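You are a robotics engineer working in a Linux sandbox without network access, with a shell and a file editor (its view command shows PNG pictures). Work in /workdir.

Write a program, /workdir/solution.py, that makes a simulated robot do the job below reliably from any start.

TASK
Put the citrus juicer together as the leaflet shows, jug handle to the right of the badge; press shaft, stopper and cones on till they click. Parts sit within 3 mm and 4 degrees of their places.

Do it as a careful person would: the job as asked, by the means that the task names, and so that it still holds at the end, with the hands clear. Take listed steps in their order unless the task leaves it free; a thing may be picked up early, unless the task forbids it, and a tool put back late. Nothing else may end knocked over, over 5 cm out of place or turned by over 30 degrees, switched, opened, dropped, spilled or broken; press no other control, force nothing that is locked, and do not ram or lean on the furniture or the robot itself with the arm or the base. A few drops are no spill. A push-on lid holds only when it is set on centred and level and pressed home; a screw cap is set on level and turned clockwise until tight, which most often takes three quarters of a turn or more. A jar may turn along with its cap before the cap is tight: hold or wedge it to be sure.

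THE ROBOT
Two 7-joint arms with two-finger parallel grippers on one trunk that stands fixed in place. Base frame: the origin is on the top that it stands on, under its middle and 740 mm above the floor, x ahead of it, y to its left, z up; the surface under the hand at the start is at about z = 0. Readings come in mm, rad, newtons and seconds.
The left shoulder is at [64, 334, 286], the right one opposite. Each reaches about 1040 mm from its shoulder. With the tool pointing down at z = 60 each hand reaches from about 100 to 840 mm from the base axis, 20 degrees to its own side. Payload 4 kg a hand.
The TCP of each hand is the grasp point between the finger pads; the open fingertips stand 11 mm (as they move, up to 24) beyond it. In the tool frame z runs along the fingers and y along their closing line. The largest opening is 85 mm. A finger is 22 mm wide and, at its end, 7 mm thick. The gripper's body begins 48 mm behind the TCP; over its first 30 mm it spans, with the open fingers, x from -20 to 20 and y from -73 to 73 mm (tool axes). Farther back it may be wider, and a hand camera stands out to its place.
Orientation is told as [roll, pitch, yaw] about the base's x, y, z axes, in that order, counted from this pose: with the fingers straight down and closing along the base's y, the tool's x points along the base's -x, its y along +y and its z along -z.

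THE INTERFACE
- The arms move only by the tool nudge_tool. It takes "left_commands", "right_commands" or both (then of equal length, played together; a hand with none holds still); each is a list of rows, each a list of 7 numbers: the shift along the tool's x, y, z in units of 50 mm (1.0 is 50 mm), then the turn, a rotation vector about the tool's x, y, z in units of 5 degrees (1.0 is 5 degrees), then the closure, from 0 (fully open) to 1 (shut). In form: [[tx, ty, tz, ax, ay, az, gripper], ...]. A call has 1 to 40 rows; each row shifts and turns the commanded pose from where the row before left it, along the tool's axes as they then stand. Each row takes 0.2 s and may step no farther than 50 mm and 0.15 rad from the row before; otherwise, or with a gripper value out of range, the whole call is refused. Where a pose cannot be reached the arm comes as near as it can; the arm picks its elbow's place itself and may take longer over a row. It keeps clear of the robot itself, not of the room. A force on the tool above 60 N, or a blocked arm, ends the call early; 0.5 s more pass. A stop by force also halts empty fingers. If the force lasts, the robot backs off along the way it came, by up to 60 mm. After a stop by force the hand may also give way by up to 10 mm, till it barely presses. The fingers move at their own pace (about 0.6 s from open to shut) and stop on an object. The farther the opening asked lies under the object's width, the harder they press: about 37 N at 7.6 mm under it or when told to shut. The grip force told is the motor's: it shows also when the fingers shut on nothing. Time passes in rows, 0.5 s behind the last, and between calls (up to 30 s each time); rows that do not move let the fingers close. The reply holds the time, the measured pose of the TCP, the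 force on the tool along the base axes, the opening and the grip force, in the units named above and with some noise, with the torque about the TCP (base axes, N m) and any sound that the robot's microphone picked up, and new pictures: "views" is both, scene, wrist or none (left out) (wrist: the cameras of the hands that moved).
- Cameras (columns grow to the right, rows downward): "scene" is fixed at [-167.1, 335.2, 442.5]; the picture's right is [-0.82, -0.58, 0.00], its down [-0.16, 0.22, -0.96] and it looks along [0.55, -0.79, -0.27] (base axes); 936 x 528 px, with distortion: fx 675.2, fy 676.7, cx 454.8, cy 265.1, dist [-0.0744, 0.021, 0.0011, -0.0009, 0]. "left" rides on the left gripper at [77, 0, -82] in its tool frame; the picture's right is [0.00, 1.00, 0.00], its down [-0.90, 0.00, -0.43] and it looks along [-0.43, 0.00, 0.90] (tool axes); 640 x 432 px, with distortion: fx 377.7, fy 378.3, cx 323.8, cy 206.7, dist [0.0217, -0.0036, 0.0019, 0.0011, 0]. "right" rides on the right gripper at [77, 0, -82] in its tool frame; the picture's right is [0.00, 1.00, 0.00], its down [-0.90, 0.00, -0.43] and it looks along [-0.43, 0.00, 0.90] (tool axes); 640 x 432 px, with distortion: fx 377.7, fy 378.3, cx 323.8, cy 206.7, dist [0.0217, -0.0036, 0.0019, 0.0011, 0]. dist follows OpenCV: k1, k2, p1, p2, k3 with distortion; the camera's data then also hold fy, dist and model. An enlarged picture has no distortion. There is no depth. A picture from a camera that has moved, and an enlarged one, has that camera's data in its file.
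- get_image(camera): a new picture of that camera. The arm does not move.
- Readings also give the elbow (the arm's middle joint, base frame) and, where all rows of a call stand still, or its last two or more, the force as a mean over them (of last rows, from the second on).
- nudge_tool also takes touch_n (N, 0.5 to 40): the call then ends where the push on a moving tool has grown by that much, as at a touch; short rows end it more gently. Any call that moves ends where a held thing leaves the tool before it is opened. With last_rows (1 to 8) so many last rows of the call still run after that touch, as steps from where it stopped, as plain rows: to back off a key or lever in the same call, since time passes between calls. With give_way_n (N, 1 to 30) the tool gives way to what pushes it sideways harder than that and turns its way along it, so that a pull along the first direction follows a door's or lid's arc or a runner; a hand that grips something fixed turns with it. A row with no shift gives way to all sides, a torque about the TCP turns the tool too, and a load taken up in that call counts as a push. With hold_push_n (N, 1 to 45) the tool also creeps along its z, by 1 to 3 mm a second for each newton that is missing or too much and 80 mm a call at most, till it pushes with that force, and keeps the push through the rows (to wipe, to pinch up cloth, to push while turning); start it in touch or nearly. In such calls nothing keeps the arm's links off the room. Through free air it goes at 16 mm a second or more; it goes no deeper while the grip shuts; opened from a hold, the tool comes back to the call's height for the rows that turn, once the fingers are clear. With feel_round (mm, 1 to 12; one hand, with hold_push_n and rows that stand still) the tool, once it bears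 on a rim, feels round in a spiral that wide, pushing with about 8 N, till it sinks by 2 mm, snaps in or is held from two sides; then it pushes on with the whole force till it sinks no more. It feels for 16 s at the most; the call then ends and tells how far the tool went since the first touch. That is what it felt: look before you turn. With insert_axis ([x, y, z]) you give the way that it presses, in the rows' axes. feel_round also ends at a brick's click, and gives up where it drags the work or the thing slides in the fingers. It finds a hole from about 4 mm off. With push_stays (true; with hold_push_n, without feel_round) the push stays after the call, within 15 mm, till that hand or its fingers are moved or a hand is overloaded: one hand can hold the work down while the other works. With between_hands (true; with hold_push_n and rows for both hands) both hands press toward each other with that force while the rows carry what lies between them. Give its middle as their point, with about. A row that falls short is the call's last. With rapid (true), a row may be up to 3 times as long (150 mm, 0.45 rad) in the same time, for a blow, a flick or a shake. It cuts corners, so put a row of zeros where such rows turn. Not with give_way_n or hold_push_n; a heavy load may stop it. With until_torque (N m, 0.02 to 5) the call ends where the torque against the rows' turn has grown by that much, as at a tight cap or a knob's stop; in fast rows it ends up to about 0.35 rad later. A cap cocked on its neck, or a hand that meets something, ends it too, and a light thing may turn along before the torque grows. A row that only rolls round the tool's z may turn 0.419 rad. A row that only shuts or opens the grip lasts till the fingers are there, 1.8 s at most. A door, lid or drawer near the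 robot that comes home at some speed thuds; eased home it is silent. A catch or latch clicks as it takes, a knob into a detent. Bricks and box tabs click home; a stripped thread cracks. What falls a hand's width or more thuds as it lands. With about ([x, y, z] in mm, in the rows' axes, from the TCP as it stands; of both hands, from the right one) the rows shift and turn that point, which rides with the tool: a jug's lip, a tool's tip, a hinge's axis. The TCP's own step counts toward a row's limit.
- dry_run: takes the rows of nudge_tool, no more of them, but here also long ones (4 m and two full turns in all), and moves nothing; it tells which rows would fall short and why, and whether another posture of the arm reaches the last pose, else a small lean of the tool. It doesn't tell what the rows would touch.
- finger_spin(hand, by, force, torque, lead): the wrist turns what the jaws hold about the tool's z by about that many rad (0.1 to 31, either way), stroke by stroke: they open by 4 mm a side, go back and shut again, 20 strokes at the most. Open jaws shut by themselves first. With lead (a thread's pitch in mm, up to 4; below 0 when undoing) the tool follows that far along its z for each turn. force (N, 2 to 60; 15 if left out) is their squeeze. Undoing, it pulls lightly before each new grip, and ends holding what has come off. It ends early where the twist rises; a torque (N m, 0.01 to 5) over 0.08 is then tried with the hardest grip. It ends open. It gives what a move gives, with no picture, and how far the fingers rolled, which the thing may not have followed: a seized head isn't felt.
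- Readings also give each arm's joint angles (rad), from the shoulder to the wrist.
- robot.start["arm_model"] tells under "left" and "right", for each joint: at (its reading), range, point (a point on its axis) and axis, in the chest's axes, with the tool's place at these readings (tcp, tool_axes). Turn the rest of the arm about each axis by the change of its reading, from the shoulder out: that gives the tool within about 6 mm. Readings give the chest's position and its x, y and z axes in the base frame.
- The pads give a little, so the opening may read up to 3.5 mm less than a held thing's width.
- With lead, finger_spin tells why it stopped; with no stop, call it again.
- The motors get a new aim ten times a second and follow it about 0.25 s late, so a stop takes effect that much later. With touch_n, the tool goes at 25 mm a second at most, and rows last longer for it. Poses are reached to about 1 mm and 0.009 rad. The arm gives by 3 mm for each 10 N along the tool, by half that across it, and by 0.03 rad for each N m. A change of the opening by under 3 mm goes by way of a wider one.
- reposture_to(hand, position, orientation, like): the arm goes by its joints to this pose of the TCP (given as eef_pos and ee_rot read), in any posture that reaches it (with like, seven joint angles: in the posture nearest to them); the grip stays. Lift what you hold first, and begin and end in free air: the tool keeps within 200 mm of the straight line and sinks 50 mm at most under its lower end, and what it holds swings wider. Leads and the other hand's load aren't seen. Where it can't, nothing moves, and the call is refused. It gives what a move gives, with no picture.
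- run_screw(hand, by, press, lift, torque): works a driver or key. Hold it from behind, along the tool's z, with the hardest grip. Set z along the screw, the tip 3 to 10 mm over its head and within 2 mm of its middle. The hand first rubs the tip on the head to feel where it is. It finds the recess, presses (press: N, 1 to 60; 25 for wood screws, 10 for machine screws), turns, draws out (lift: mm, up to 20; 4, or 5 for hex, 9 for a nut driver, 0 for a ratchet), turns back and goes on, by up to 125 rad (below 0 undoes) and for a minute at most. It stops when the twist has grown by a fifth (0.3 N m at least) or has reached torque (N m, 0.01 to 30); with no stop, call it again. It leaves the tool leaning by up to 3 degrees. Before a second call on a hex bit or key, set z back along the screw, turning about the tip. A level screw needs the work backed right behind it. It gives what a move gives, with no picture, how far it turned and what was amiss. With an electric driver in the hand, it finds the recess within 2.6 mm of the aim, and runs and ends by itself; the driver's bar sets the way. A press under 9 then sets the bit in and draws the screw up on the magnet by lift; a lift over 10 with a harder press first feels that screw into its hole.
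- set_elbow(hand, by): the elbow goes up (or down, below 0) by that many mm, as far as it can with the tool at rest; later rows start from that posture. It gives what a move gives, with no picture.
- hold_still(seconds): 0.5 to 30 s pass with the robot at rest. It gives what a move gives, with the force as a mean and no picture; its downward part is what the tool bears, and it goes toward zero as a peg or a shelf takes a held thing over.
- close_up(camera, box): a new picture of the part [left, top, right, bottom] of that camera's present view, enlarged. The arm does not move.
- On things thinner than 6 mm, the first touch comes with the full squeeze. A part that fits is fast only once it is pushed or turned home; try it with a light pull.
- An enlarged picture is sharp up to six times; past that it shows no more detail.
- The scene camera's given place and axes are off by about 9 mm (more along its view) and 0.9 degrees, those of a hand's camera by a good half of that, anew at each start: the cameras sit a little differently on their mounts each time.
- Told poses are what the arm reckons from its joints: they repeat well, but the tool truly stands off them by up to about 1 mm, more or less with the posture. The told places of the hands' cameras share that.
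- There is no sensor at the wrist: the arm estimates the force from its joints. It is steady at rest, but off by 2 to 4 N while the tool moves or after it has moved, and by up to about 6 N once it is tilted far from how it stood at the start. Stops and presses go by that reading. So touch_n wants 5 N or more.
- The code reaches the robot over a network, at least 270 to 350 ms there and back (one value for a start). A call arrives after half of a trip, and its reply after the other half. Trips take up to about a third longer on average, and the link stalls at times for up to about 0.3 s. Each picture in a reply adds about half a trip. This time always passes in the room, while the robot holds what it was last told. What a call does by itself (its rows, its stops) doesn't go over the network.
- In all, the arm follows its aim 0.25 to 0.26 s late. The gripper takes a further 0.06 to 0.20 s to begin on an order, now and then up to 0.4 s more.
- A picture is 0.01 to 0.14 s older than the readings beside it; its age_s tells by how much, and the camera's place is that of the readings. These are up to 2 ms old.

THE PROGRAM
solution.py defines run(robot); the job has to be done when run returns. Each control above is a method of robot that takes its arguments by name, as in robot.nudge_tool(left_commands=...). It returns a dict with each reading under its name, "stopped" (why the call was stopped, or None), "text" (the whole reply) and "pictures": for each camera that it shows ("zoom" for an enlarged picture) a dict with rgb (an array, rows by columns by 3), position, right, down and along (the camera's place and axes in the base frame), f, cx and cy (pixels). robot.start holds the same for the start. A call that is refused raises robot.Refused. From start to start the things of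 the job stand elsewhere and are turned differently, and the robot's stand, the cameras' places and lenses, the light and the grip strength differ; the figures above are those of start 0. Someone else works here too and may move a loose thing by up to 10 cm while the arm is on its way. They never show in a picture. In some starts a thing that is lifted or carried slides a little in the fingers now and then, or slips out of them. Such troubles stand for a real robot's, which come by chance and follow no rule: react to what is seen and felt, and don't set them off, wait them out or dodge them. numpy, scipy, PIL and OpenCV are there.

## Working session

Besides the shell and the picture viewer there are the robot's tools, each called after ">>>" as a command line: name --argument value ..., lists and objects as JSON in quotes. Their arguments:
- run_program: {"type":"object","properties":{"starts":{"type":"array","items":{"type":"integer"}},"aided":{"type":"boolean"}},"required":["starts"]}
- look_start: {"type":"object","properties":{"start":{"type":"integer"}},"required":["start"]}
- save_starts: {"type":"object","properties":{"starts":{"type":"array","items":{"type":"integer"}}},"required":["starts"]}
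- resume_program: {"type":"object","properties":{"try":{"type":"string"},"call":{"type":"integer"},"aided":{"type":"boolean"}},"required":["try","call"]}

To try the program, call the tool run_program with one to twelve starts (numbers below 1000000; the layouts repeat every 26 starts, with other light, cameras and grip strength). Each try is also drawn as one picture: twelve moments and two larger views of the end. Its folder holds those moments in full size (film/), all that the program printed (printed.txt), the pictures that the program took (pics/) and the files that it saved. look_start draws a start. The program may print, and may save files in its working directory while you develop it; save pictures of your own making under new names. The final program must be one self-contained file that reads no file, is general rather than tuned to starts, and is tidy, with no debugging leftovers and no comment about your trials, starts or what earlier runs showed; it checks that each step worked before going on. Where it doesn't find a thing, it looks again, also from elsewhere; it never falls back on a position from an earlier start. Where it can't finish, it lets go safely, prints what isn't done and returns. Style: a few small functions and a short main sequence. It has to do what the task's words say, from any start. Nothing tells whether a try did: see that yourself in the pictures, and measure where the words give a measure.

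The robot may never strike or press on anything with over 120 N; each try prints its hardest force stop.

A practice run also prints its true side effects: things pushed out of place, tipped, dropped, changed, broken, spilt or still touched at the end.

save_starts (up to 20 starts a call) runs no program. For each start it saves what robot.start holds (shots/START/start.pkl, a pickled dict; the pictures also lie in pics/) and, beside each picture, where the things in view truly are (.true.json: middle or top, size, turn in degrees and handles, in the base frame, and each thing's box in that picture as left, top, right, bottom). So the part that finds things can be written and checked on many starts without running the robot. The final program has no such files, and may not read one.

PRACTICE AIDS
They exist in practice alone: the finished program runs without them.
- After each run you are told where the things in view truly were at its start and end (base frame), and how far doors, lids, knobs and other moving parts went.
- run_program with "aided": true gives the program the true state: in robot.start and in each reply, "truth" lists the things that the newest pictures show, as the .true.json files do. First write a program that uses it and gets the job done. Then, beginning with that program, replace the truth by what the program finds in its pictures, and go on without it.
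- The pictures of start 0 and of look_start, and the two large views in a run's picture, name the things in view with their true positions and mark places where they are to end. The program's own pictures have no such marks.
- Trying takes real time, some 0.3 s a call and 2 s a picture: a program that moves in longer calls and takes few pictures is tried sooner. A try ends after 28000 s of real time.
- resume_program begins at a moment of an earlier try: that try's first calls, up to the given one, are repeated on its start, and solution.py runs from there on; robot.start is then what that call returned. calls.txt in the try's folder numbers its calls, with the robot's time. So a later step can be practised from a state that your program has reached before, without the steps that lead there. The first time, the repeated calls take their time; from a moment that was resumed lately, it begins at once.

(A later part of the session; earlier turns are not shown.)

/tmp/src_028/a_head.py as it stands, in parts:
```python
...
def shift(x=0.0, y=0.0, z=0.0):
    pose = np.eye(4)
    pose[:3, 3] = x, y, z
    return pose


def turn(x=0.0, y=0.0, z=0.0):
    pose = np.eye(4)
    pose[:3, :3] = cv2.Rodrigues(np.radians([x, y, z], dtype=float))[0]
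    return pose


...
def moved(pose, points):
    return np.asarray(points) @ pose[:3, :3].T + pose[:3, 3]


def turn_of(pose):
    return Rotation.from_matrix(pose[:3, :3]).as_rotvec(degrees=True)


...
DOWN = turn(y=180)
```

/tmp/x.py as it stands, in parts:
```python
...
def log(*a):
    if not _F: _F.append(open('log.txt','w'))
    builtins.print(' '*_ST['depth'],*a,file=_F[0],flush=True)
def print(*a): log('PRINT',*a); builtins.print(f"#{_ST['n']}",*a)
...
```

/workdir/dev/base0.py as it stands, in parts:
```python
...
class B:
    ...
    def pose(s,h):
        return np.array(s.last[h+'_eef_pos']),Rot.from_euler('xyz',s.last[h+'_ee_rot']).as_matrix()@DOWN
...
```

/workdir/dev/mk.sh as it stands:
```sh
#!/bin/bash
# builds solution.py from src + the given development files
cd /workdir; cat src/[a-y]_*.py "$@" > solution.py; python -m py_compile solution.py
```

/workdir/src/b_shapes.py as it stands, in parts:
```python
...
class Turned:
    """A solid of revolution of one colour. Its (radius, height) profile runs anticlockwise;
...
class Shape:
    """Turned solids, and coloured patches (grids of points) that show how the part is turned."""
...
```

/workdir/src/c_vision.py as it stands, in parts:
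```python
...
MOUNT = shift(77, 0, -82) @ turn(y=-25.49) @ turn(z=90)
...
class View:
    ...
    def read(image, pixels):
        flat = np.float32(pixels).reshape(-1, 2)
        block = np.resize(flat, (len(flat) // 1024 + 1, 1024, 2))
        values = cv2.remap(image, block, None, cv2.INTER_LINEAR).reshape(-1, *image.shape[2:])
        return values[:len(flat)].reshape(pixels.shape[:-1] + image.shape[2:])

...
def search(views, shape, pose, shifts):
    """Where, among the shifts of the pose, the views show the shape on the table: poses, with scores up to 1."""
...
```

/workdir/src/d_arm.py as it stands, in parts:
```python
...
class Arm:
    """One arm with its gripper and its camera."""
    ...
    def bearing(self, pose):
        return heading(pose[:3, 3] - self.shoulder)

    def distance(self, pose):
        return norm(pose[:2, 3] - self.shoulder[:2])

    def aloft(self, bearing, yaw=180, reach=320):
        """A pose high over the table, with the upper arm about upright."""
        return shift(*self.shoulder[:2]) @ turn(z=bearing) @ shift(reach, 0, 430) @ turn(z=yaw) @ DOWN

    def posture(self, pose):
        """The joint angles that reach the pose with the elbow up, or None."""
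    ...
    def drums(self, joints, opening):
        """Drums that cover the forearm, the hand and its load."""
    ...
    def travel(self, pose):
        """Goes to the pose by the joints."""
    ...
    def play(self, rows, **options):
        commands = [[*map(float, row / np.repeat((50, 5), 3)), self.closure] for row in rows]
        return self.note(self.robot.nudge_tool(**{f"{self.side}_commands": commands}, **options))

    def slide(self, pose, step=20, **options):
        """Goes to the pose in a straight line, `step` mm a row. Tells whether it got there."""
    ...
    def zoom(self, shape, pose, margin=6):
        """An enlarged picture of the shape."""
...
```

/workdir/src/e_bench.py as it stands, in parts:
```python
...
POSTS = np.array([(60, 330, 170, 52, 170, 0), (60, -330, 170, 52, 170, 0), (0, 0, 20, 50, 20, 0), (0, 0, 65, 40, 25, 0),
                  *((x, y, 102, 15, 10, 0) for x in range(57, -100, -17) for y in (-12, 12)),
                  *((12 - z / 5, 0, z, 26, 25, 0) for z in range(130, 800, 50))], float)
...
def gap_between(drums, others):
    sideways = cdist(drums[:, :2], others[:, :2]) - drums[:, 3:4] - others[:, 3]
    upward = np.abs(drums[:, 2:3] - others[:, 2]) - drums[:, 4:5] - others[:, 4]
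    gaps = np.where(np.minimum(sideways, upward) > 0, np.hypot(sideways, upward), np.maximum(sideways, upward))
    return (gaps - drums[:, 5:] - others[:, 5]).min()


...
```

```bash
cd /workdir && for r in 036 034; do grep -e '#' runs/${r}_start3/log.txt | grep -B7 -A2 'heard: pop' | sed 's/  */ /g; s/\[ /[/g; s/t[0-9]* nud//' | cut -c1-120; done; grep -e '#' runs/035_start3/log.txt | tail -6| sed 's/  */ /g; s/\[ /[/g; s/t[0-9]* nud//' | cut -c1-120
```

```text
 #23  l [210.6, 129.4, 211.9] [0.1 0. 41.1] F [-0.9, -0.6, -0.2] w 0.0 31.8 
 #24  l [210.6, 129.4, 211.9] [0.1 0. 41.1] F [-1.0, -0.2, -0.5] w 0.0 32.5 
 #25  l [210.4, 129.4, 211.0] [0.1 0. 41.1] F [-1.2, 0.0, 1.4] w 0.0 32.1 
 #26  l [210.4, 129.4, 211.0] [0.1 0. 41.1] F [-1.1, 0.0, 1.2] w 0.0 32.0 
 #27  l [210.5, 129.3, 210.9] [0. 0. 41.1] F [-0.9, -0.7, 2.3] w 0.0 32.0 
 #28  l [210.5, 129.3, 210.9] [0.1 0. 41.1] F [-0.6, -0.8, 2.9] w 0.0 31.7 
 #29  l [210.5, 129.3, 210.9] [0.1 0. 41.1] F [-0.6, -0.8, 2.9] w 0.0 32.3 
 #30  l [210.7, 129.0, 210.5] [0. 0. 41.1] F [0.5, -1.3, 4.2] w 0.0 32.4 ['heard: pop']
 #31  l [215.4, 123.6, 245.0] [-7.9 0.7 40.9] F [0.6, 0.2, -1.0] w 0.0 32.4 
 #6  l [212.0, 128.9, 212.8] [-0.6 0.1 38.4] F [1.1, -1.6, 1.1] w 0.0 32.5 
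 #7  l [212.1, 129.2, 211.8] [-0.5 0.1 38.4] F [0.2, -0.5, 1.8] w 0.0 31.9 
 #8  l [212.1, 128.9, 211.9] [-0.1 -0.1 38.4] F [0.9, -0.9, 1.6] w 0.0 31.8 
 #9  l [211.4, 129.3, 211.7] [-0.1 -0.1 38.4] F [0.0, -0.4, 0.4] w 0.0 31.5 
 #10  l [211.3, 129.4, 210.8] [-0.1 -0.1 38.4] F [0.7, -1.0, 1.6] w 0.0 30.1 
 #11  l [211.3, 129.4, 210.8] [-0.1 -0.1 38.4] F [0.4, -0.8, 1.7] w 0.0 30.0 
 #12  l [211.3, 129.4, 210.8] [-0.1 -0.1 38.4] F [0.8, -0.5, 1.9] w 0.0 29.7 
 #13  l [211.0, 130.0, 210.6] [-0.1 -0.1 38.4] F [0.0, -0.4, 3.2] w 0.0 32.2 ['heard: pop']
 #14  l [211.1, 129.8, 210.5] [0.3 -0.2 38.4] F [0.2, -0.9, 3.5] w 0.0 32.2 
 #15  l [211.1, 129.7, 210.5] [0.3 -0.2 38.4] F [0.3, -0.7, 3.6] w 0.0 32.0 
 #11  l [210.7, 129.5, 211.2] [-0.1 -0.1 38.4] F [0.1, -0.9, 1.4] w 0.0 32.2 
 #12  l [210.8, 129.4, 210.8] [-0.1 -0.1 38.4] F [0.7, -0.1, 3.7] w 0.0 31.5 
 #13  l [210.8, 129.4, 210.7] [-0.1 -0.1 38.4] F [0.7, -0.3, 3.6] w 0.0 29.7 
 #14  l [210.8, 129.4, 210.7] [-0.1 -0.1 38.4] F [0.6, -0.3, 4.4] w 0.0 29.8 
 #15  l [210.8, 129.4, 210.7] [-0.1 -0.1 38.4] F [0.6, -0.3, 4.4] w 0.0 29.8 
 #16  l [211.3, 130.4, 236.1] [-0.1 0. 38.4] F [-0.1, 0.1, 0.0] w 0.0 32.2 ['heard: pop']
```

```bash
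cd /workdir && cat > dev/e6.py <<'EOF'
def _run(robot):
    arm,eye=Arm(robot,'left'),Arm(robot,'right')
    arm.closure=1.0; arm.play([np.array([0,0,-25,0,0,0])]); arm.aim=arm.pose
    A=shift(211.2,129.2,183); sight=MOUNT[:3,3]+280*np.array([-0.31,0,0.95])
    eye.travel(eye.aloft(60,10)); eye.travel(A@turn(z=eye.bearing(A)-25)@DOWN@turn(y=-60)@shift(*-sight))
    box=Shape(Turned('grey',[(0,0),(25,0),(25,55),(0,55)]))
    def shot(tag):
        v=eye.zoom(box,shift(211.2,129.2,150),3); log('SHOT',tag,v.n,arm.pose[:3,3],arm.force,arm.pops+eye.pops)
    for dy in (3,-3,0):
        C=shift(211.2,129.2,210.8); b=arm.bearing(C)
        on=C@turn(z=b+90)@DOWN@shift(0,dy); arm.travel(shift(z=15)@on)
        for d in np.arange(-3,4.1,.5):
            arm.slide(shift(z=-d)@on,step=1)
            if d>-1.6 and (d%1==0 or arm.pops): shot(f'{dy} {d}')
            if arm.pops: break
        arm.slide(shift(z=25)@on,step=30); shot('up')
        if arm.pops: break
EOF
cat dev/dbg.py dev/e6.py >/tmp/x.py; dev/mk.sh /tmp/x.py
```

```text
(no output)
```

>>> resume_program --try "029_start3" --call 283 --aided true

```text
start 3: the program ran to its end; ended at 667 s after 3 calls; force stops 0; side effects: none; picture: runs/037_start3/film.png
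truly, at the start (base frame, mm): juicer base middle [212.0, 129.0, 35.0], turned -156.0 degrees; juice jug middle [133.0, -121.0, 35.0], turned 91.0 degrees; fine juice sieve middle [216.0, 422.0, 14.0], turned 79.0 degrees; pulp strainer middle [394.0, 302.0, 17.0], turned -89.0 degrees; pulp wiper middle [375.0, 150.0, 8.0], turned 58.0 degrees; dust cover middle [337.0, -71.0, 37.0], turned -56.0 degrees; drive shaft middle [341.0, 409.0, 52.0], turned 33.0 degrees; spout stopper middle [288.0, 307.0, 11.0], turned -158.0 degrees; small reamer cone middle [542.0, 373.0, 20.0], turned 149.0 degrees; large reamer cone middle [464.0, -233.0, 27.0], turned 18.0 degrees; press spindle middle [275.0, 585.0, 31.0], turned -90.0 degrees; juicer leaflet middle [579.0, 90.0, 133.0], turned -90.0 degrees; three-armed plate middle [377.0, 735.0, 9.0], turned -90.0 degrees; spindle holder middle [275.0, 585.0, 15.0], turned -90.0 degrees; wooden leg middle [250.0, 670.0, 30.0], turned -90.0 degrees; pasta press leaflet middle [579.0, 920.0, 133.0], turned -90.0 degrees
truly, at the end (base frame, mm): juicer base middle [212.0, 129.0, 35.0], turned -156.0 degrees; juice jug middle [206.0, 127.0, 97.0], turned -155.0 degrees; fine juice sieve middle [212.0, 130.0, 133.0], turned -123.0 degrees; pulp strainer middle [211.0, 130.0, 144.0], turned 130.0 degrees; pulp wiper middle [212.0, 130.0, 138.0], turned -156.0 degrees; dust cover middle [337.0, -71.0, 37.0], turned -56.0 degrees; drive shaft middle [212.0, 129.0, 114.0], turned -94.0 degrees; spout stopper middle [282.0, 163.0, 127.0], turned 33.0 degrees; small reamer cone middle [212.0, 129.0, 167.0], turned -8.0 degrees; large reamer cone middle [464.0, -233.0, 27.0], turned 18.0 degrees; juicer leaflet middle [579.0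, 90.0, 133.0], turned -90.0 degrees
#1 CRASH TypeError("unsupported operand type(s) for *: 'NoneType' and 'int'")
#1 BAD ['stopper 2.7 0 0', 'cone 465.6 0 0']
```

```bash
cd /workdir && cat > /tmp/q.py <<'EOF'
exec(open('/workdir/dev/off.py').read())
eye=Arm.__new__(Arm); eye.shoulder=np.array([60,-330,286.]); eye.load=None
A=shift(211.2,129.2,183)
for dist in (250,300):
  sight=MOUNT[:3,3]+dist*np.array([-0.31,0,0.95])
  for yaw,tilt in ((20,-50),(30,-50),(40,-55),(50,-55),(60,-50),(40,-40),(-20,-40)):
    P=A@turn(z=eye.bearing(A)+yaw)@DOWN@turn(y=tilt)@shift(*-sight); j=eye.posture(P)
    print(dist,yaw,tilt,P[:3,3],j, j is not None and gap_between(eye.drums(j,85),POSTS))
EOF
python /tmp/q.py
```

```text
250 20 -50 [214.9    9.82 282.57] [ 0.56 -0.07  0.    2.43  1.32  0.75  1.09] 141.1262296334341
250 30 -50 [235.57  12.27 282.57] [0.46 0.07 0.   2.3  1.17 0.94 1.  ] 183.45582645485808
250 40 -55 [258.56  10.64 271.78] [0.35 0.27 0.   2.19 1.13 1.13 0.78] 202.61658225462077
250 50 -55 [278.43  20.67 271.78] [0.37 0.39 0.   1.99 1.01 1.26 0.8 ] 219.41051356377113
250 60 -50 [290.77  40.12 282.57] [0.46 0.44 0.   1.76 0.86 1.35 0.92] 239.4869300558836
250 40 -40 [248.42  36.02 301.8 ] [0.6  0.12 0.   2.   0.83 1.02 1.34] 207.18751798470979
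250 -20 -40 [149.12  50.38 301.8 ] [ 1.72 -0.1   0.    2.22 -0.84  0.68 -1.74] 58.06644657509442
300 20 -50 [216.34 -36.51 301.23] [ 0.33 -0.16  0.    2.43  1.13  0.94  1.13] 120.66766444866272
300 30 -50 [245.03 -33.1  301.23] [0.27 0.01 0.   2.28 1.04 1.09 1.01] 162.30177117201129
300 40 -55 [276.29 -33.75 286.33] [0.19 0.25 0.   2.15 1.01 1.25 0.78] 209.87403731569998
300 50 -55 [303.6  -19.97 286.33] [0.25 0.38 0.   1.93 0.92 1.37 0.8 ] 249.54066369016905
300 60 -50 [321.65   5.56 301.23] [0.36 0.45 0.   1.68 0.8  1.47 0.92] 275.34254325428185
300 40 -40 [264.15  -3.36 328.22] [0.47 0.07 0.   1.96 0.77 1.16 1.32] 229.64089796386372
300 -20 -40 [122.88  17.06 328.22] [ 1.88 -0.2   0.    2.21 -0.78  0.86 -1.73] 58.57223482678447
```

```bash
cd /workdir && sed -i 's/eye.bearing(A)-25)@DOWN@turn(y=-60)/eye.bearing(A)+40)@DOWN@turn(y=-55)/; s/+280\*/+300*/; s/eye.aloft(60,10)/eye.aloft(10,100)/; s/on=C@turn(z=b+90)/on=C@turn(z=112)/' dev/e6.py; cat dev/dbg.py dev/e6.py >/tmp/x.py; dev/mk.sh /tmp/x.py; sed -i 's/on=C@turn(z=112)/on=C@turn(z=112)/' dev/e6.py
```

```text
(no output)
```

>>> resume_program --try "029_start3" --call 283 --aided true

```text
start 3: the program ran to its end; ended at 693 s after 22 calls; force stops 0; side effects: none; picture: runs/038_start3/film.png
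truly, at the start (base frame, mm): juicer base middle [212.0, 129.0, 35.0], turned -156.0 degrees; juice jug middle [133.0, -121.0, 35.0], turned 91.0 degrees; fine juice sieve middle [216.0, 422.0, 14.0], turned 79.0 degrees; pulp strainer middle [394.0, 302.0, 17.0], turned -89.0 degrees; pulp wiper middle [375.0, 150.0, 8.0], turned 58.0 degrees; dust cover middle [337.0, -71.0, 37.0], turned -56.0 degrees; drive shaft middle [341.0, 409.0, 52.0], turned 33.0 degrees; spout stopper middle [288.0, 307.0, 11.0], turned -158.0 degrees; small reamer cone middle [542.0, 373.0, 20.0], turned 149.0 degrees; large reamer cone middle [464.0, -233.0, 27.0], turned 18.0 degrees; press spindle middle [275.0, 585.0, 31.0], turned -90.0 degrees; juicer leaflet middle [579.0, 90.0, 133.0], turned -90.0 degrees; three-armed plate middle [377.0, 735.0, 9.0], turned -90.0 degrees; spindle holder middle [275.0, 585.0, 15.0], turned -90.0 degrees; wooden leg middle [250.0, 670.0, 30.0], turned -90.0 degrees; pasta press leaflet middle [579.0, 920.0, 133.0], turned -90.0 degrees
truly, at the end (base frame, mm): juicer base middle [212.0, 129.0, 35.0], turned -156.0 degrees; juice jug middle [206.0, 127.0, 97.0], turned -155.0 degrees; fine juice sieve middle [212.0, 130.0, 133.0], turned -123.0 degrees; pulp strainer middle [211.0, 130.0, 144.0], turned 130.0 degrees; pulp wiper middle [212.0, 130.0, 138.0], turned -156.0 degrees; dust cover middle [337.0, -71.0, 37.0], turned -56.0 degrees; drive shaft middle [212.0, 129.0, 114.0], turned -94.0 degrees; spout stopper middle [282.0, 163.0, 127.0], turned 33.0 degrees; small reamer cone middle [212.0, 129.0, 167.0], turned -8.0 degrees; large reamer cone middle [464.0, -233.0, 27.0], turned 18.0 degrees; juicer leaflet middle [579.0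, 90.0, 133.0], turned -90.0 degrees
#17 ['heard: pop'] None
#20 BAD ['stopper 2.7 0 0', 'cone 465.6 0 0']
```

```bash
cd /workdir; grep SHOT runs/038_start3/log.txt; python - <<'EOF'
import cv2,numpy as np,re
ns=[int(l.split()[3]) for l in open('/workdir/runs/038_start3/log.txt') if 'SHOT' in l]
I=[cv2.imread(f'/workdir/runs/038_start3/v{n:03d}.png') for n in ns]
print(I[0].shape)
d=lambda a,b:np.uint8(np.clip(128+2*(a.astype(int)-b),0,255))
cv2.imwrite('/workdir/dev/v.png',cv2.resize(np.vstack([np.hstack([I[0],I[-3],I[-2]]),np.hstack([d(I[-3],I[0]),d(I[-2],I[0]),d(I[-1],I[0])])]),None,fx=.8,fy=.8))
EOF
```

```text
 SHOT 3 -1.0 10 [208.2 128.1 212.2] [ 0.5 -0.6  0.7] 0
 SHOT 3 0.0 13 [208.  127.8 211.1] [-0.5 -0.5  1.4] 0
 SHOT 3 1.0 16 [208.1 127.7 211.1] [-0.4 -0.5  3.3] 0
 SHOT 3 1.5 18 [208.4 127.3 210.8] [-0.4 -0.6  5.4] 1
 SHOT up 20 [208.3 127.6 236.3] [ 0.  -0.1  0.3] 1Traceback (most recent call last):
  File "<stdin>", line 2, in <module>
ValueError: invalid literal for int() with base 10: '[208.3'
```

```bash
cd /workdir && python - <<'EOF'
import cv2,numpy as np,re
I=[cv2.imread(f'/workdir/runs/038_start3/v{n:03d}.png') for n in (10,13,16,18,20)]
print(I[0].shape)
d=lambda a,b:np.uint8(np.clip(128+2*(a.astype(int)-b),0,255))
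cv2.imwrite('/workdir/dev/v.png',cv2.resize(np.vstack([np.hstack([I[0],I[-3],I[-2]]),np.hstack([d(I[-3],I[0]),d(I[-2],I[0]),d(I[-1],I[0])])]),None,fx=.8,fy=.8))
EOF
```

```text
(435, 640, 3)
```

View /workdir/dev/v.png

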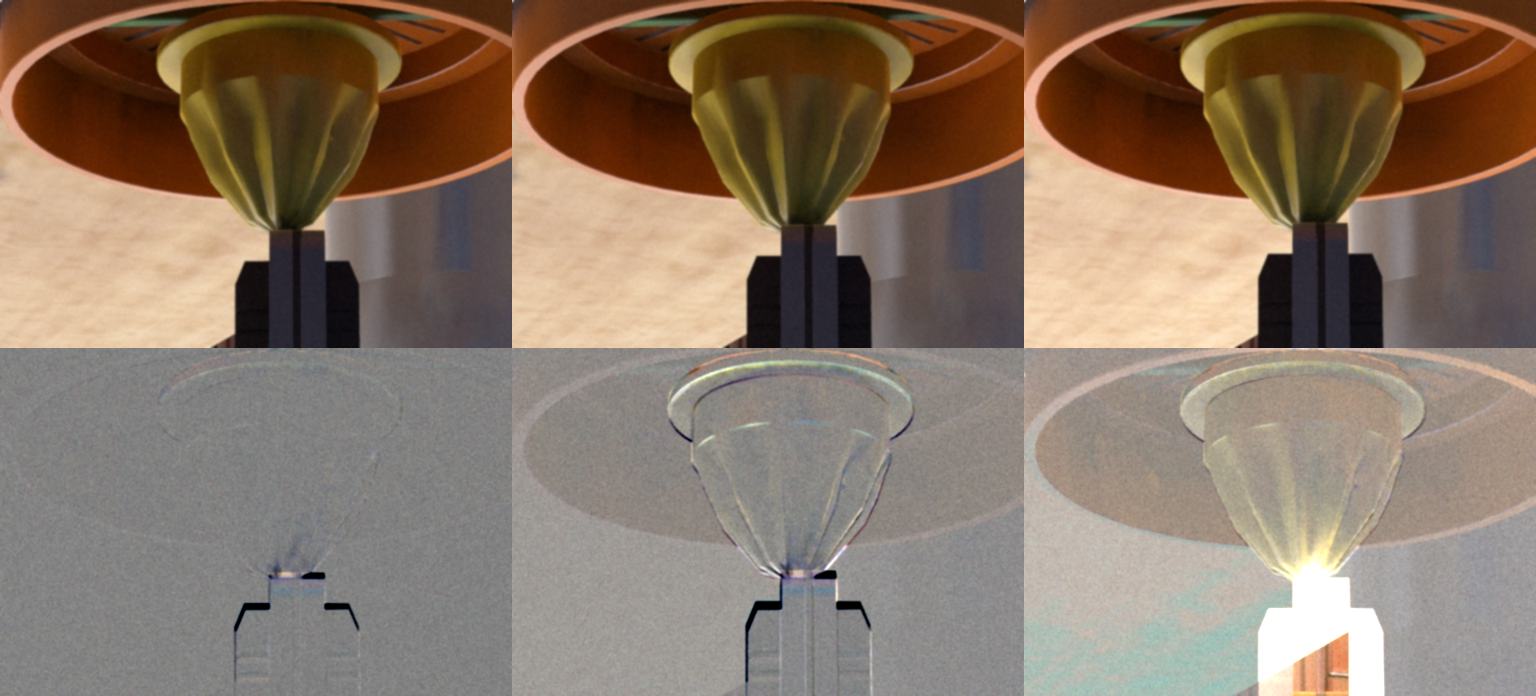

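```bash
cd /workdir && python - <<'EOF'
import re
def show(run,lo,hi,zmax):
    out=[];last=None
    for l in open(f'runs/{run}/log.txt'):
        m=re.search(r'#(\d+) t\d+ nud . \[[^,]*, [^,]*, ([\d.]+)\].* F \[[^,]*, [^,]*, ([-\d.]+)\]',l)
        if not m or not lo<=int(m[1])<=hi: continue
        z=float(m[2]); ev=' '.join(re.findall(r"heard: ([a-z, ]*)",l))
        if z>zmax:
            if out: print(*out); out=[]
            if ev: print('   up:',ev)
            last=None; continue
        if z!=last or ev: out.append(f"{z}/{m[3]}{ev.upper()}")
        last=z
    print(*out)
show('032_start3',0,200,191); print(); show('029_start21',380,470,212)
EOF
```

```text
191.0/1.0
190.1/1.8 190.0/3.8 190.3/3.6 190.1/4.5
   up: pop
191.0/-0.1
190.2/0.6 190.3/3.7SNAP
190.4/0.7 190.5/0.7 190.2/2.6 189.8/3.1POP
   up: snap
191.0/0.2
190.1/-0.1
190.3/0.6 190.4/0.2 190.0/2.7 189.9/4.4 190.1/4.8
190.1/0.7 190.2/0.4 190.0/3.2 189.8/3.5POP
190.1/2.2 190.2/1.9 190.0/3.3SNAP
190.1/0.9
190.8/1.0 191.0/1.1 190.9/0.7 190.4/2.3

   up: pop
176.5/0.4 163.3/-0.5 163.5/-0.2 162.5/-0.2 162.6/-0.6 162.3/1.5 162.2/4.0 162.1/9.1 161.7/11.6 177.1/-0.5 176.7/-0.7
211.7/0.7 210.7/0.7 210.5/2.5 210.4/2.8 210.3/4.0 210.2/7.0 210.1/9.6
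177.0/-1.3 164.0/-0.1 164.2/0.0 163.0/-0.6 163.2/-0.3 162.2/-0.1 162.1/3.6 162.0/11.9 176.8/-1.0 176.7/-0.8 176.8/-0.8
```

```bash
cd /workdir && cat > dev/e6.py <<'EOF'
def _run(robot):
    arm=Arm(robot,'left'); arm.closure=1.0; arm.play([np.array([0,0,-25,0,0,0])]); arm.aim=arm.pose
    C=shift(211.2,129.2,230); b=arm.bearing(C); on=C@turn(z=b+90)@DOWN; pivot=shift(*arm.shoulder)@turn(z=b)
    for mode,tw in (('line',0),('line',.4),('arc',.4),('side',0)):
        arm.travel(shift(z=15)@on); arm.slide(on,step=1); P=[]
        for i,d in enumerate(np.r_[0:2.5:.2,2.2:-.1:-.2]):
            p={'arc':pivot@turn(y=np.degrees(d/arm.distance(on)))@inv(pivot)@on,'line':shift(z=-d)@on,'side':on@shift(d)}[mode]
            arm.slide(p@turn(z=tw*(-1)**i),step=1)
            P.append(np.r_[moved(turn(z=-b),(arm.pose-on)[:3,3]),turn_of(inv(on)@arm.pose)[[0,2]],arm.force[2]])
        print(mode,tw)
        for n,r in zip('r t z pitch yaw F'.split(),np.array(P).T): builtins.print(n,*np.round(r*10).astype(int))
EOF
cat dev/dbg.py dev/e6.py >/tmp/x.py; dev/mk.sh /tmp/x.py
```

```text
(no output)
```

>>> resume_program --try "029_start3" --call 283 --aided true

```text
start 3: the program ran to its end; ended at 788 s after 111 calls; force stops 0; side effects: none; picture: runs/039_start3/film.png
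truly, at the start (base frame, mm): juicer base middle [212.0, 129.0, 35.0], turned -156.0 degrees; juice jug middle [133.0, -121.0, 35.0], turned 91.0 degrees; fine juice sieve middle [216.0, 422.0, 14.0], turned 79.0 degrees; pulp strainer middle [394.0, 302.0, 17.0], turned -89.0 degrees; pulp wiper middle [375.0, 150.0, 8.0], turned 58.0 degrees; dust cover middle [337.0, -71.0, 37.0], turned -56.0 degrees; drive shaft middle [341.0, 409.0, 52.0], turned 33.0 degrees; spout stopper middle [288.0, 307.0, 11.0], turned -158.0 degrees; small reamer cone middle [542.0, 373.0, 20.0], turned 149.0 degrees; large reamer cone middle [464.0, -233.0, 27.0], turned 18.0 degrees; press spindle middle [275.0, 585.0, 31.0], turned -90.0 degrees; juicer leaflet middle [579.0, 90.0, 133.0], turned -90.0 degrees; three-armed plate middle [377.0, 735.0, 9.0], turned -90.0 degrees; spindle holder middle [275.0, 585.0, 15.0], turned -90.0 degrees; wooden leg middle [250.0, 670.0, 30.0], turned -90.0 degrees; pasta press leaflet middle [579.0, 920.0, 133.0], turned -90.0 degrees
truly, at the end (base frame, mm): juicer base middle [212.0, 129.0, 35.0], turned -156.0 degrees; juice jug middle [206.0, 127.0, 97.0], turned -155.0 degrees; fine juice sieve middle [212.0, 130.0, 133.0], turned -123.0 degrees; pulp strainer middle [211.0, 130.0, 144.0], turned 130.0 degrees; pulp wiper middle [212.0, 130.0, 138.0], turned -156.0 degrees; dust cover middle [337.0, -71.0, 37.0], turned -56.0 degrees; drive shaft middle [212.0, 129.0, 114.0], turned -94.0 degrees; spout stopper middle [282.0, 163.0, 127.0], turned 33.0 degrees; small reamer cone middle [212.0, 129.0, 167.0], turned -8.0 degrees; large reamer cone middle [464.0, -233.0, 27.0], turned 18.0 degrees; juicer leaflet middle [579.0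, 90.0, 133.0], turned -90.0 degrees
#1 ['heard: pop'] None
#28 line 0
r -1 -1 -1 -1 0 0 0 0 0 0 1 1 1 1 1 1 1 -1 -1 -2 -2 -2 1 1 1
t 1 1 1 1 1 1 1 1 1 0 1 1 1 1 1 1 1 2 2 1 1 1 1 1 1
z -1 -1 -1 -1 -13 -12 -12 -12 -12 -22 -21 -21 -21 -21 -21 -21 -21 -12 -13 -13 -13 -13 0 -1 -1
pitch 3 3 3 3 3 3 3 3 3 2 3 3 3 3 3 3 3 3 3 3 3 3 3 3 3
yaw -3 -3 -3 -3 -3 -3 -3 -3 -3 -3 -3 -3 -3 -3 -3 -3 -3 -3 -3 -3 -3 -3 -3 -3 -3
F 6 7 6 11 8 16 14 19 21 6 5 1 2 1 0 0 4 6 7 5 2 0 -2 -1 -2
#55 line 0.4
r -1 -1 -1 -1 0 0 0 0 0 0 -1 -1 -1 0 0 1 1 1 1 -1 0 0 0 -1 -3
t -2 -2 -2 -2 -1 -1 -1 -1 -1 -1 -2 -1 -1 -1 -1 -1 -1 -1 -1 -1 -1 -1 -1 -2 -2
z 1 0 0 0 -12 -12 -12 -13 -13 -13 -24 -23 -23 -24 -24 -16 -17 -17 -17 -5 -6 -6 -6 0 -3
pitch 3 3 3 3 2 3 3 3 3 3 2 3 3 3 3 3 3 3 3 3 3 3 3 3 3
yaw 3 -2 3 -3 3 -2 3 -2 3 -2 3 -2 4 -2 3 -2 3 -2 4 -2 3 -2 3 -2 4
F 6 5 4 12 2 6 2 7 18 10 9 -2 0 2 17 4 6 -4 -2 2 19 10 11 6 5
#82 arc 0.4
r -5 -5 -5 -2 0 -1 1 0 0 0 -4 -3 -1 -2 -2 -2 -3 -2 -1 -3 -3 -2 -2 -2 -2
t 2 2 2 1 1 1 1 1 1 1 2 1 1 1 1 1 -2 -1 0 0 1 1 0 0 0
z 3 3 2 -5 -4 -4 -17 -17 -18 -18 -18 -25 -23 -24 -24 -24 -11 -12 -12 -12 -2 -3 -3 -3 -4
pitch -1 -1 -1 -2 -1 -1 -1 -1 -1 -1 -6 -6 -6 -6 -6 -6 -6 -6 -1 -1 -1 -1 -1 -1 -1
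yaw 4 -2 4 -2 4 -2 4 -2 4 -2 3 -2 3 -2 3 -2 3 -3 3 -2 3 -2 3 -2 3
F -2 5 8 8 4 12 18 12 13 18 14 12 -2 1 5 17 3 9 -1 -8 0 9 18 13 18
#109 side 0
r 1 1 2 2 0 0 0 0 0 -4 -4 -4 -4 -4 -4 -4 -4 -1 -1 -1 -1 -1 3 2 2
t -1 -1 -1 -1 -12 -11 -11 -11 -11 -19 -18 -18 -18 -18 -18 -18 -18 -11 -12 -12 -12 -12 -1 -2 -2
z 2 2 2 2 2 2 2 2 2 -2 -1 -1 -1 -1 -1 -1 -1 1 0 0 0 0 0 0 0
pitch -1 -1 -1 -1 -1 -1 -1 -1 -1 -1 -1 -1 -1 -1 -1 -1 -1 -1 -1 -1 -1 -1 -1 -1 -1
yaw 3 3 3 3 3 3 3 3 3 3 3 3 3 3 3 3 3 3 3 3 3 3 3 3 3
F 9 11 13 12 0 2 2 6 4 4 2 1 -2 -4 -1 0 1 0 9 7 5 2 4 4 2
#109 BAD ['stopper 2.7 0 0', 'cone 465.6 0 0']
```

```bash
cd /workdir && ls && ls src dev && wc -l src/* && cat dev/mk.sh
```

```text
__pycache__
dev
pics
runs
shots
solution.py
src
start0
dev:
base0.py
dbg.py
e1.py
e2.py
e3.py
e4.py
e5.py
e6.py
ed.py
kin0.py
lay.png
lg.sh
m1.npy
masks.py
meas.py
mk.sh
mont.py
off.py
rz.py
show.py
t.py
t10.py
t11.py
t12.py
t13.py
t2.py
t3.py
t4.py
t5.py
t6.py
t7.py
t8.py
t9.py
tab.py
v.png
v1.png

src:
a_head.py
b_shapes.py
c_vision.py
d_arm.py
e_bench.py
f_find.py
g_job.py
   84 src/a_head.py
  150 src/b_shapes.py
  279 src/c_vision.py
  138 src/d_arm.py
  127 src/e_bench.py
  127 src/f_find.py
  317 src/g_job.py
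 1222 total
#!/bin/bash
# builds solution.py from src + the given development files
cd /workdir; cat src/[a-y]_*.py "$@" > solution.py; python -m py_compile solution.py
```

```bash
cd /workdir && cat src/a_head.py src/b_shapes.py
```

```text
"""Puts the citrus juicer together, part by part, with the two hand cameras.

Lengths are in mm and turns in degrees, joint angles in rad; a pose is a 4 x 4 matrix in the base frame.
"""
from dataclasses import dataclass, replace
from functools import cached_property
from itertools import product

import cv2
import numpy as np
from numpy.linalg import inv, norm
from scipy.optimize import least_squares
from scipy.spatial.distance import cdist
from scipy.spatial.transform import Rotation


class Setback(Exception):
    """A step did not work."""


# ---------------------------------------------------------------- poses

def shift(x=0.0, y=0.0, z=0.0):
    pose = np.eye(4)
    pose[:3, 3] = x, y, z
    return pose


def turn(x=0.0, y=0.0, z=0.0):
    pose = np.eye(4)
    pose[:3, :3] = cv2.Rodrigues(np.radians([x, y, z], dtype=float))[0]
    return pose


def nudged(change):
    return shift(*change[:3]) @ turn(*change[3:])


def moved(pose, points):
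    return np.asarray(points) @ pose[:3, :3].T + pose[:3, 3]


def turn_of(pose):
    return Rotation.from_matrix(pose[:3, :3]).as_rotvec(degrees=True)


def change_between(pose, other):
    """The shift and the turn, in the pose's axes, that lead to the other pose."""
    change = inv(pose) @ other
    return np.r_[change[:3, 3], turn_of(change)]


def is_near(pose, other, mm, degrees):
    change = change_between(pose, other)
    return norm(change[:3]) < mm and norm(change[3:]) < degrees


def heading(vector):
    return np.degrees(np.arctan2(vector[1], vector[0]))


def lean_of(pose):
    return np.degrees(np.arccos(np.clip(pose[2, 2], -1, 1)))


def wrapped(angle, period=360):
    return (angle + period / 2) % period - period / 2


def unit(vectors):
    return vectors / np.maximum(norm(vectors, axis=-1, keepdims=True), 1e-9)


def grid(xs, ys, zs=(0,)):
    return np.stack(np.meshgrid(xs, ys, zs, indexing="ij"), -1).reshape(-1, 3).astype(float)


def span(reach, step):
    return np.arange(-reach, reach + step / 2, step)


DOWN = turn(y=180)


# ---------------------------------------------------------------- the parts

class Turned:
    """A solid of revolution of one colour. Its (radius, height) profile runs anticlockwise;
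    at the `blunt` heights its corners show no edge."""
    CELL = 0.25

    def __init__(self, colour, profile, place=shift(), blunt=()):
        self.colour, self.profile, self.place, self.blunt = colour, np.array(profile, float), place, blunt
        self.section = np.zeros((self.profile.max(0)[::-1] / self.CELL + 3).astype(int), np.uint8)
        cv2.fillPoly(self.section, [np.int32(np.round(self.profile / self.CELL + (0, 1)))], 1)
        self.section = cv2.erode(self.section, np.ones((3, 3)))
        self.hull = np.vstack([self.ring(r, z, 13) for r, z in cv2.convexHull(np.float32(profile))[:, 0] if r])

    def holds(self, points):
        x, y, z = np.moveaxis(moved(inv(self.place), points) / self.CELL, -1, 0)
        rows, columns = self.section.shape
        return self.section[np.clip(z + 1.5, 0, rows - 1).astype(int),
                            np.clip(np.hypot(x, y) + 0.5, 0, columns - 1).astype(int)] > 0

    def filling(self, count):
        """Points spread through the solid."""
        cells = np.argwhere(self.section)
        z, r = cells[np.linspace(0, len(cells) - 1, count).astype(int)].T * self.CELL
        angle = 2.4 * np.arange(count)
        return moved(self.place, np.c_[r * np.cos(angle), r * np.sin(angle), z])

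    def ring(self, r, z, count):
        angle = np.linspace(0, 2 * np.pi, count)
        return moved(self.place, np.c_[r * np.cos(angle), r * np.sin(angle), np.full(count, z)])

    def lines(self, eye):
        """Its sharp rings, and its outline as seen from the eye."""
        eye = moved(inv(self.place), eye)
        for (r, z), (r2, z2) in zip(self.profile, np.roll(self.profile, -1, 0)):
            if r and z not in self.blunt:
                yield self.ring(r, z, int(np.clip(3 * r, 24, 80)))
            facing = (r + (r2 - r) / (z2 - z) * (eye[2] - z)) / (norm(eye[:2]) + 1e-9) if z2 > z else 1
            for side in (-1, 1) if abs(facing) < 0.9 else ():
                angle = np.arctan2(eye[1], eye[0]) + side * np.arccos(facing)
                ends = np.outer([r, r2], [np.cos(angle), np.sin(angle), 0]) + np.outer([z, z2], [0, 0, 1])
                yield moved(self.place, np.linspace(*ends, 2 + int((z2 - z) / 2)))


class Shape:
    """Turned solids, and coloured patches (grids of points) that show how the part is turned."""

    def __init__(self, *solids, patches=()):
        self.solids, self.patches = solids, patches
        centred = tuple(s for s in solids if norm(s.place[:2, 2:]) < 1e-6)
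        self.core = self if centred == solids and not patches else Shape(*centred)
        self.pieces = [s.hull for s in solids] + [p.reshape(-1, 3) for _, p in patches]
        self.hull = np.vstack(self.pieces)
        self.radius, self.top = norm(self.hull[:, :2], axis=1).max(), self.hull[:, 2].max()
        self.colours = [(s.colour, s.filling(40)) for s in solids] + [(c, p.reshape(-1, 3)) for c, p in patches]

    def topped(self, other, place):
        """This shape with the other one on it."""
        solids = [(s, s.place) for s in self.solids] + [(s, place @ s.place) for s in other.solids]
        return Shape(*(Turned("mixed", s.profile, at, s.blunt) for s, at in solids), patches=self.patches)

    def drums(self, pose):
        """Drums that cover the shape. A drum is an upright cylinder (x, y, z, radius, half height, padding)."""
        outer = [p for p in self.pieces if norm(p[:, :2], axis=1).max() > self.core.radius + 1]
        pieces = [moved(pose, p) for p in [s.hull for s in self.core.solids] + outer]
        middles = [(p.min(0) + p.max(0)) / 2 for p in pieces]
        return np.array([[*m, norm((p - m)[:, :2], axis=1).max(), np.ptp(p[:, 2]) / 2, 0] for p, m in zip(pieces, middles)])

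    def hides(self, points, eye):
        rays = points[:, None] + unit(eye - points)[:, None] * np.arange(1, 140, 1.5)[:, None]
        return np.any([solid.holds(rays).any(1) for solid in self.solids], 0)

    def edges(self, eye):
        """Points on the edges that the eye sees, and the edges' directions."""
        lines = [line for solid in self.solids for line in solid.lines(eye)]
        lines += [line for _, p in self.patches for line in (p[0], p[-1], p[:, 0], p[:, -1])]
        points = np.vstack([(line[1:] + line[:-1]) / 2 for line in lines])
        ways = unit(np.vstack([np.diff(line, axis=0) for line in lines]))
        seen = ~self.hides(points, eye)
        return points[seen], ways[seen]


@dataclass(eq=False)
class Part:
    name: str
    shape: Shape
    seat: tuple = (0, 0, 0)     # where its foot belongs, in the frame of the juicer's base
    onto: "Part" = None         # the part that it has to be lined up with
    entry: float = 0            # how far above its seat it is free of the juicer
    width: float = 0            # between the fingers
    tips: float = 0             # height of the fingertips over its foot
    rim: float = 0              # radius of the wall by which a wide part is held
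    lean: float = 48            # how far the hand may lean to take it
    clicks: bool = False
    period: float = 0           # turn after which it looks the same; 0 for a round part


def badge():
    angle, z = np.meshgrid(np.radians(span(30, 3)), np.linspace(20.3, 48.7, 15))
    r = 69.9 - 0.115 * z
    return np.dstack([r * np.sin(angle), -r * np.cos(angle), z])


def blade(side):
    return grid(side * np.linspace(14, 45, 16), span(1.9, 1.9), [9]).reshape(16, 3, 3)


SPOUT = -77
BASE = Part("juicer base", Shape(
    Turned("grey", [(0, 0), (67, 0), (69, 4), (62, 64), (61.9, 70), (57.8, 70), (56.6, 68), (56.6, 62), (19, 62),
                    (19, 70), (15.6, 70), (14.7, 68.5), (14.7, 62), (0, 62)], blunt=(0, 64, 68, 68.5, 62)),
    patches=[("orange", badge())]), period=360)
SHAFT = Part("drive shaft", Shape(
    Turned("grey", [(0, 0), (12.5, 0), (14, 1.5), (14, 11.4), (6, 12), (6, 101.8), (4.1, 104), (0, 104)],
           blunt=(0, 12))),
    (0, 0, 62), BASE, entry=8, width=12, tips=74, clicks=True)
JUG = Part("juice jug", Shape(
    Turned("grey", [(6.8, 12), (50.5, 12), (50.5, 0), (55.5, 0), (55.5, 11), (60, 11.5), (60, 70), (57, 70),
                    (57, 15), (10.6, 15), (10.6, 60), (6.8, 60)], blunt=(11,)),
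    Turned("grey", [(0, 36), (11, 36), (11, 61), (7.8, 61), (7, 43), (0, 43)], shift(SPOUT), blunt=(43,)),
    Turned("orange", [(0, 66), (6, 66), (6, 86), (0, 86)], shift(z=59) @ turn(y=90), blunt=(66, 86))),
    (0, 0, 62), SHAFT, entry=104, width=21, tips=40, lean=24, period=360)
STOPPER = Part("spout stopper", Shape(
    Turned("orange", [(0, 0), (5, 0), (6.3, 1.5), (6.3, 7), (11, 7.5), (11, 20.3), (9.6, 22), (0, 22)], blunt=(0, 7))),
    (SPOUT, 0, 116), JUG, entry=7, width=22, tips=9.5, clicks=True)
SIEVE = Part("fine juice sieve", Shape(
    Turned("grey", [(11.6, 0), (55.5, 0), (55.5, 12.9), (62.8, 13), (62.8, 26.7), (60, 27), (60, 15.4), (53, 15.5),
                    (53, 2.4), (11.6, 2.5)], blunt=(12.9, 15.4, 2.4))),
    (0, 0, 119), JUG, entry=47, width=3, tips=17, rim=61.4, lean=24)
STRAINER = Part("pulp strainer", Shape(
    Turned("orange", [(7.6, 0), (51.5, 0), (51.5, 6.9), (58.8, 7), (58.8, 33.8), (55.8, 33.8), (55.8, 9.9),
                      (48.8, 10), (48.8, 2.4), (7.6, 2.5)], blunt=(6.9, 9.9, 2.4))),
    (0, 0, 127), SIEVE, entry=39, width=3, tips=21.5, rim=57.3, lean=24)
WIPER = Part("pulp wiper", Shape(
    Turned("green", [(6.6, 0), (13, 0), (13, 16), (6.6, 16)]), patches=[("green", blade(-1)), ("green", blade(1))]),
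    (0, 0, 130), SHAFT, entry=36, width=26, tips=3, period=180)
SMALL_CONE = Part("small reamer cone", Shape(
    Turned("yellow", [(0, 0), (26, 0), (26, 2.6), (21, 3), (21, 13), (17, 24), (10.5, 34), (3.5, 39.5), (0, 40)],
           blunt=(3, 24, 34, 39.5))),
    (0, 0, 147), SHAFT, entry=19, width=42, tips=4.5, clicks=True)
LARGE_CONE = Part("large reamer cone", Shape(
    Turned("grey", [(0, 0), (29, 0), (29, 13), (26.5, 26), (20, 39), (6, 52), (0, 53)], blunt=(26, 39, 52))),
    (0, 0, 150), SMALL_CONE, entry=37, width=58, tips=2, clicks=True)
COVER = Part("dust cover", Shape(
    Turned("grey", [(0, 0), (62.8, 0), (62.8, 8), (59.5, 9), (55, 35), (49, 44), (36, 55), (0, 55)], blunt=(9, 35, 44)),
    Turned("orange", [(0, 55), (11.7, 55), (11.7, 71.5), (10.4, 73), (0, 73)])),
    (0, 0, 155), STRAINER, entry=48, width=23, tips=57.5)
STEPS = [SHAFT, JUG, STOPPER, SIEVE, STRAINER, WIPER, SMALL_CONE, LARGE_CONE, COVER]
```

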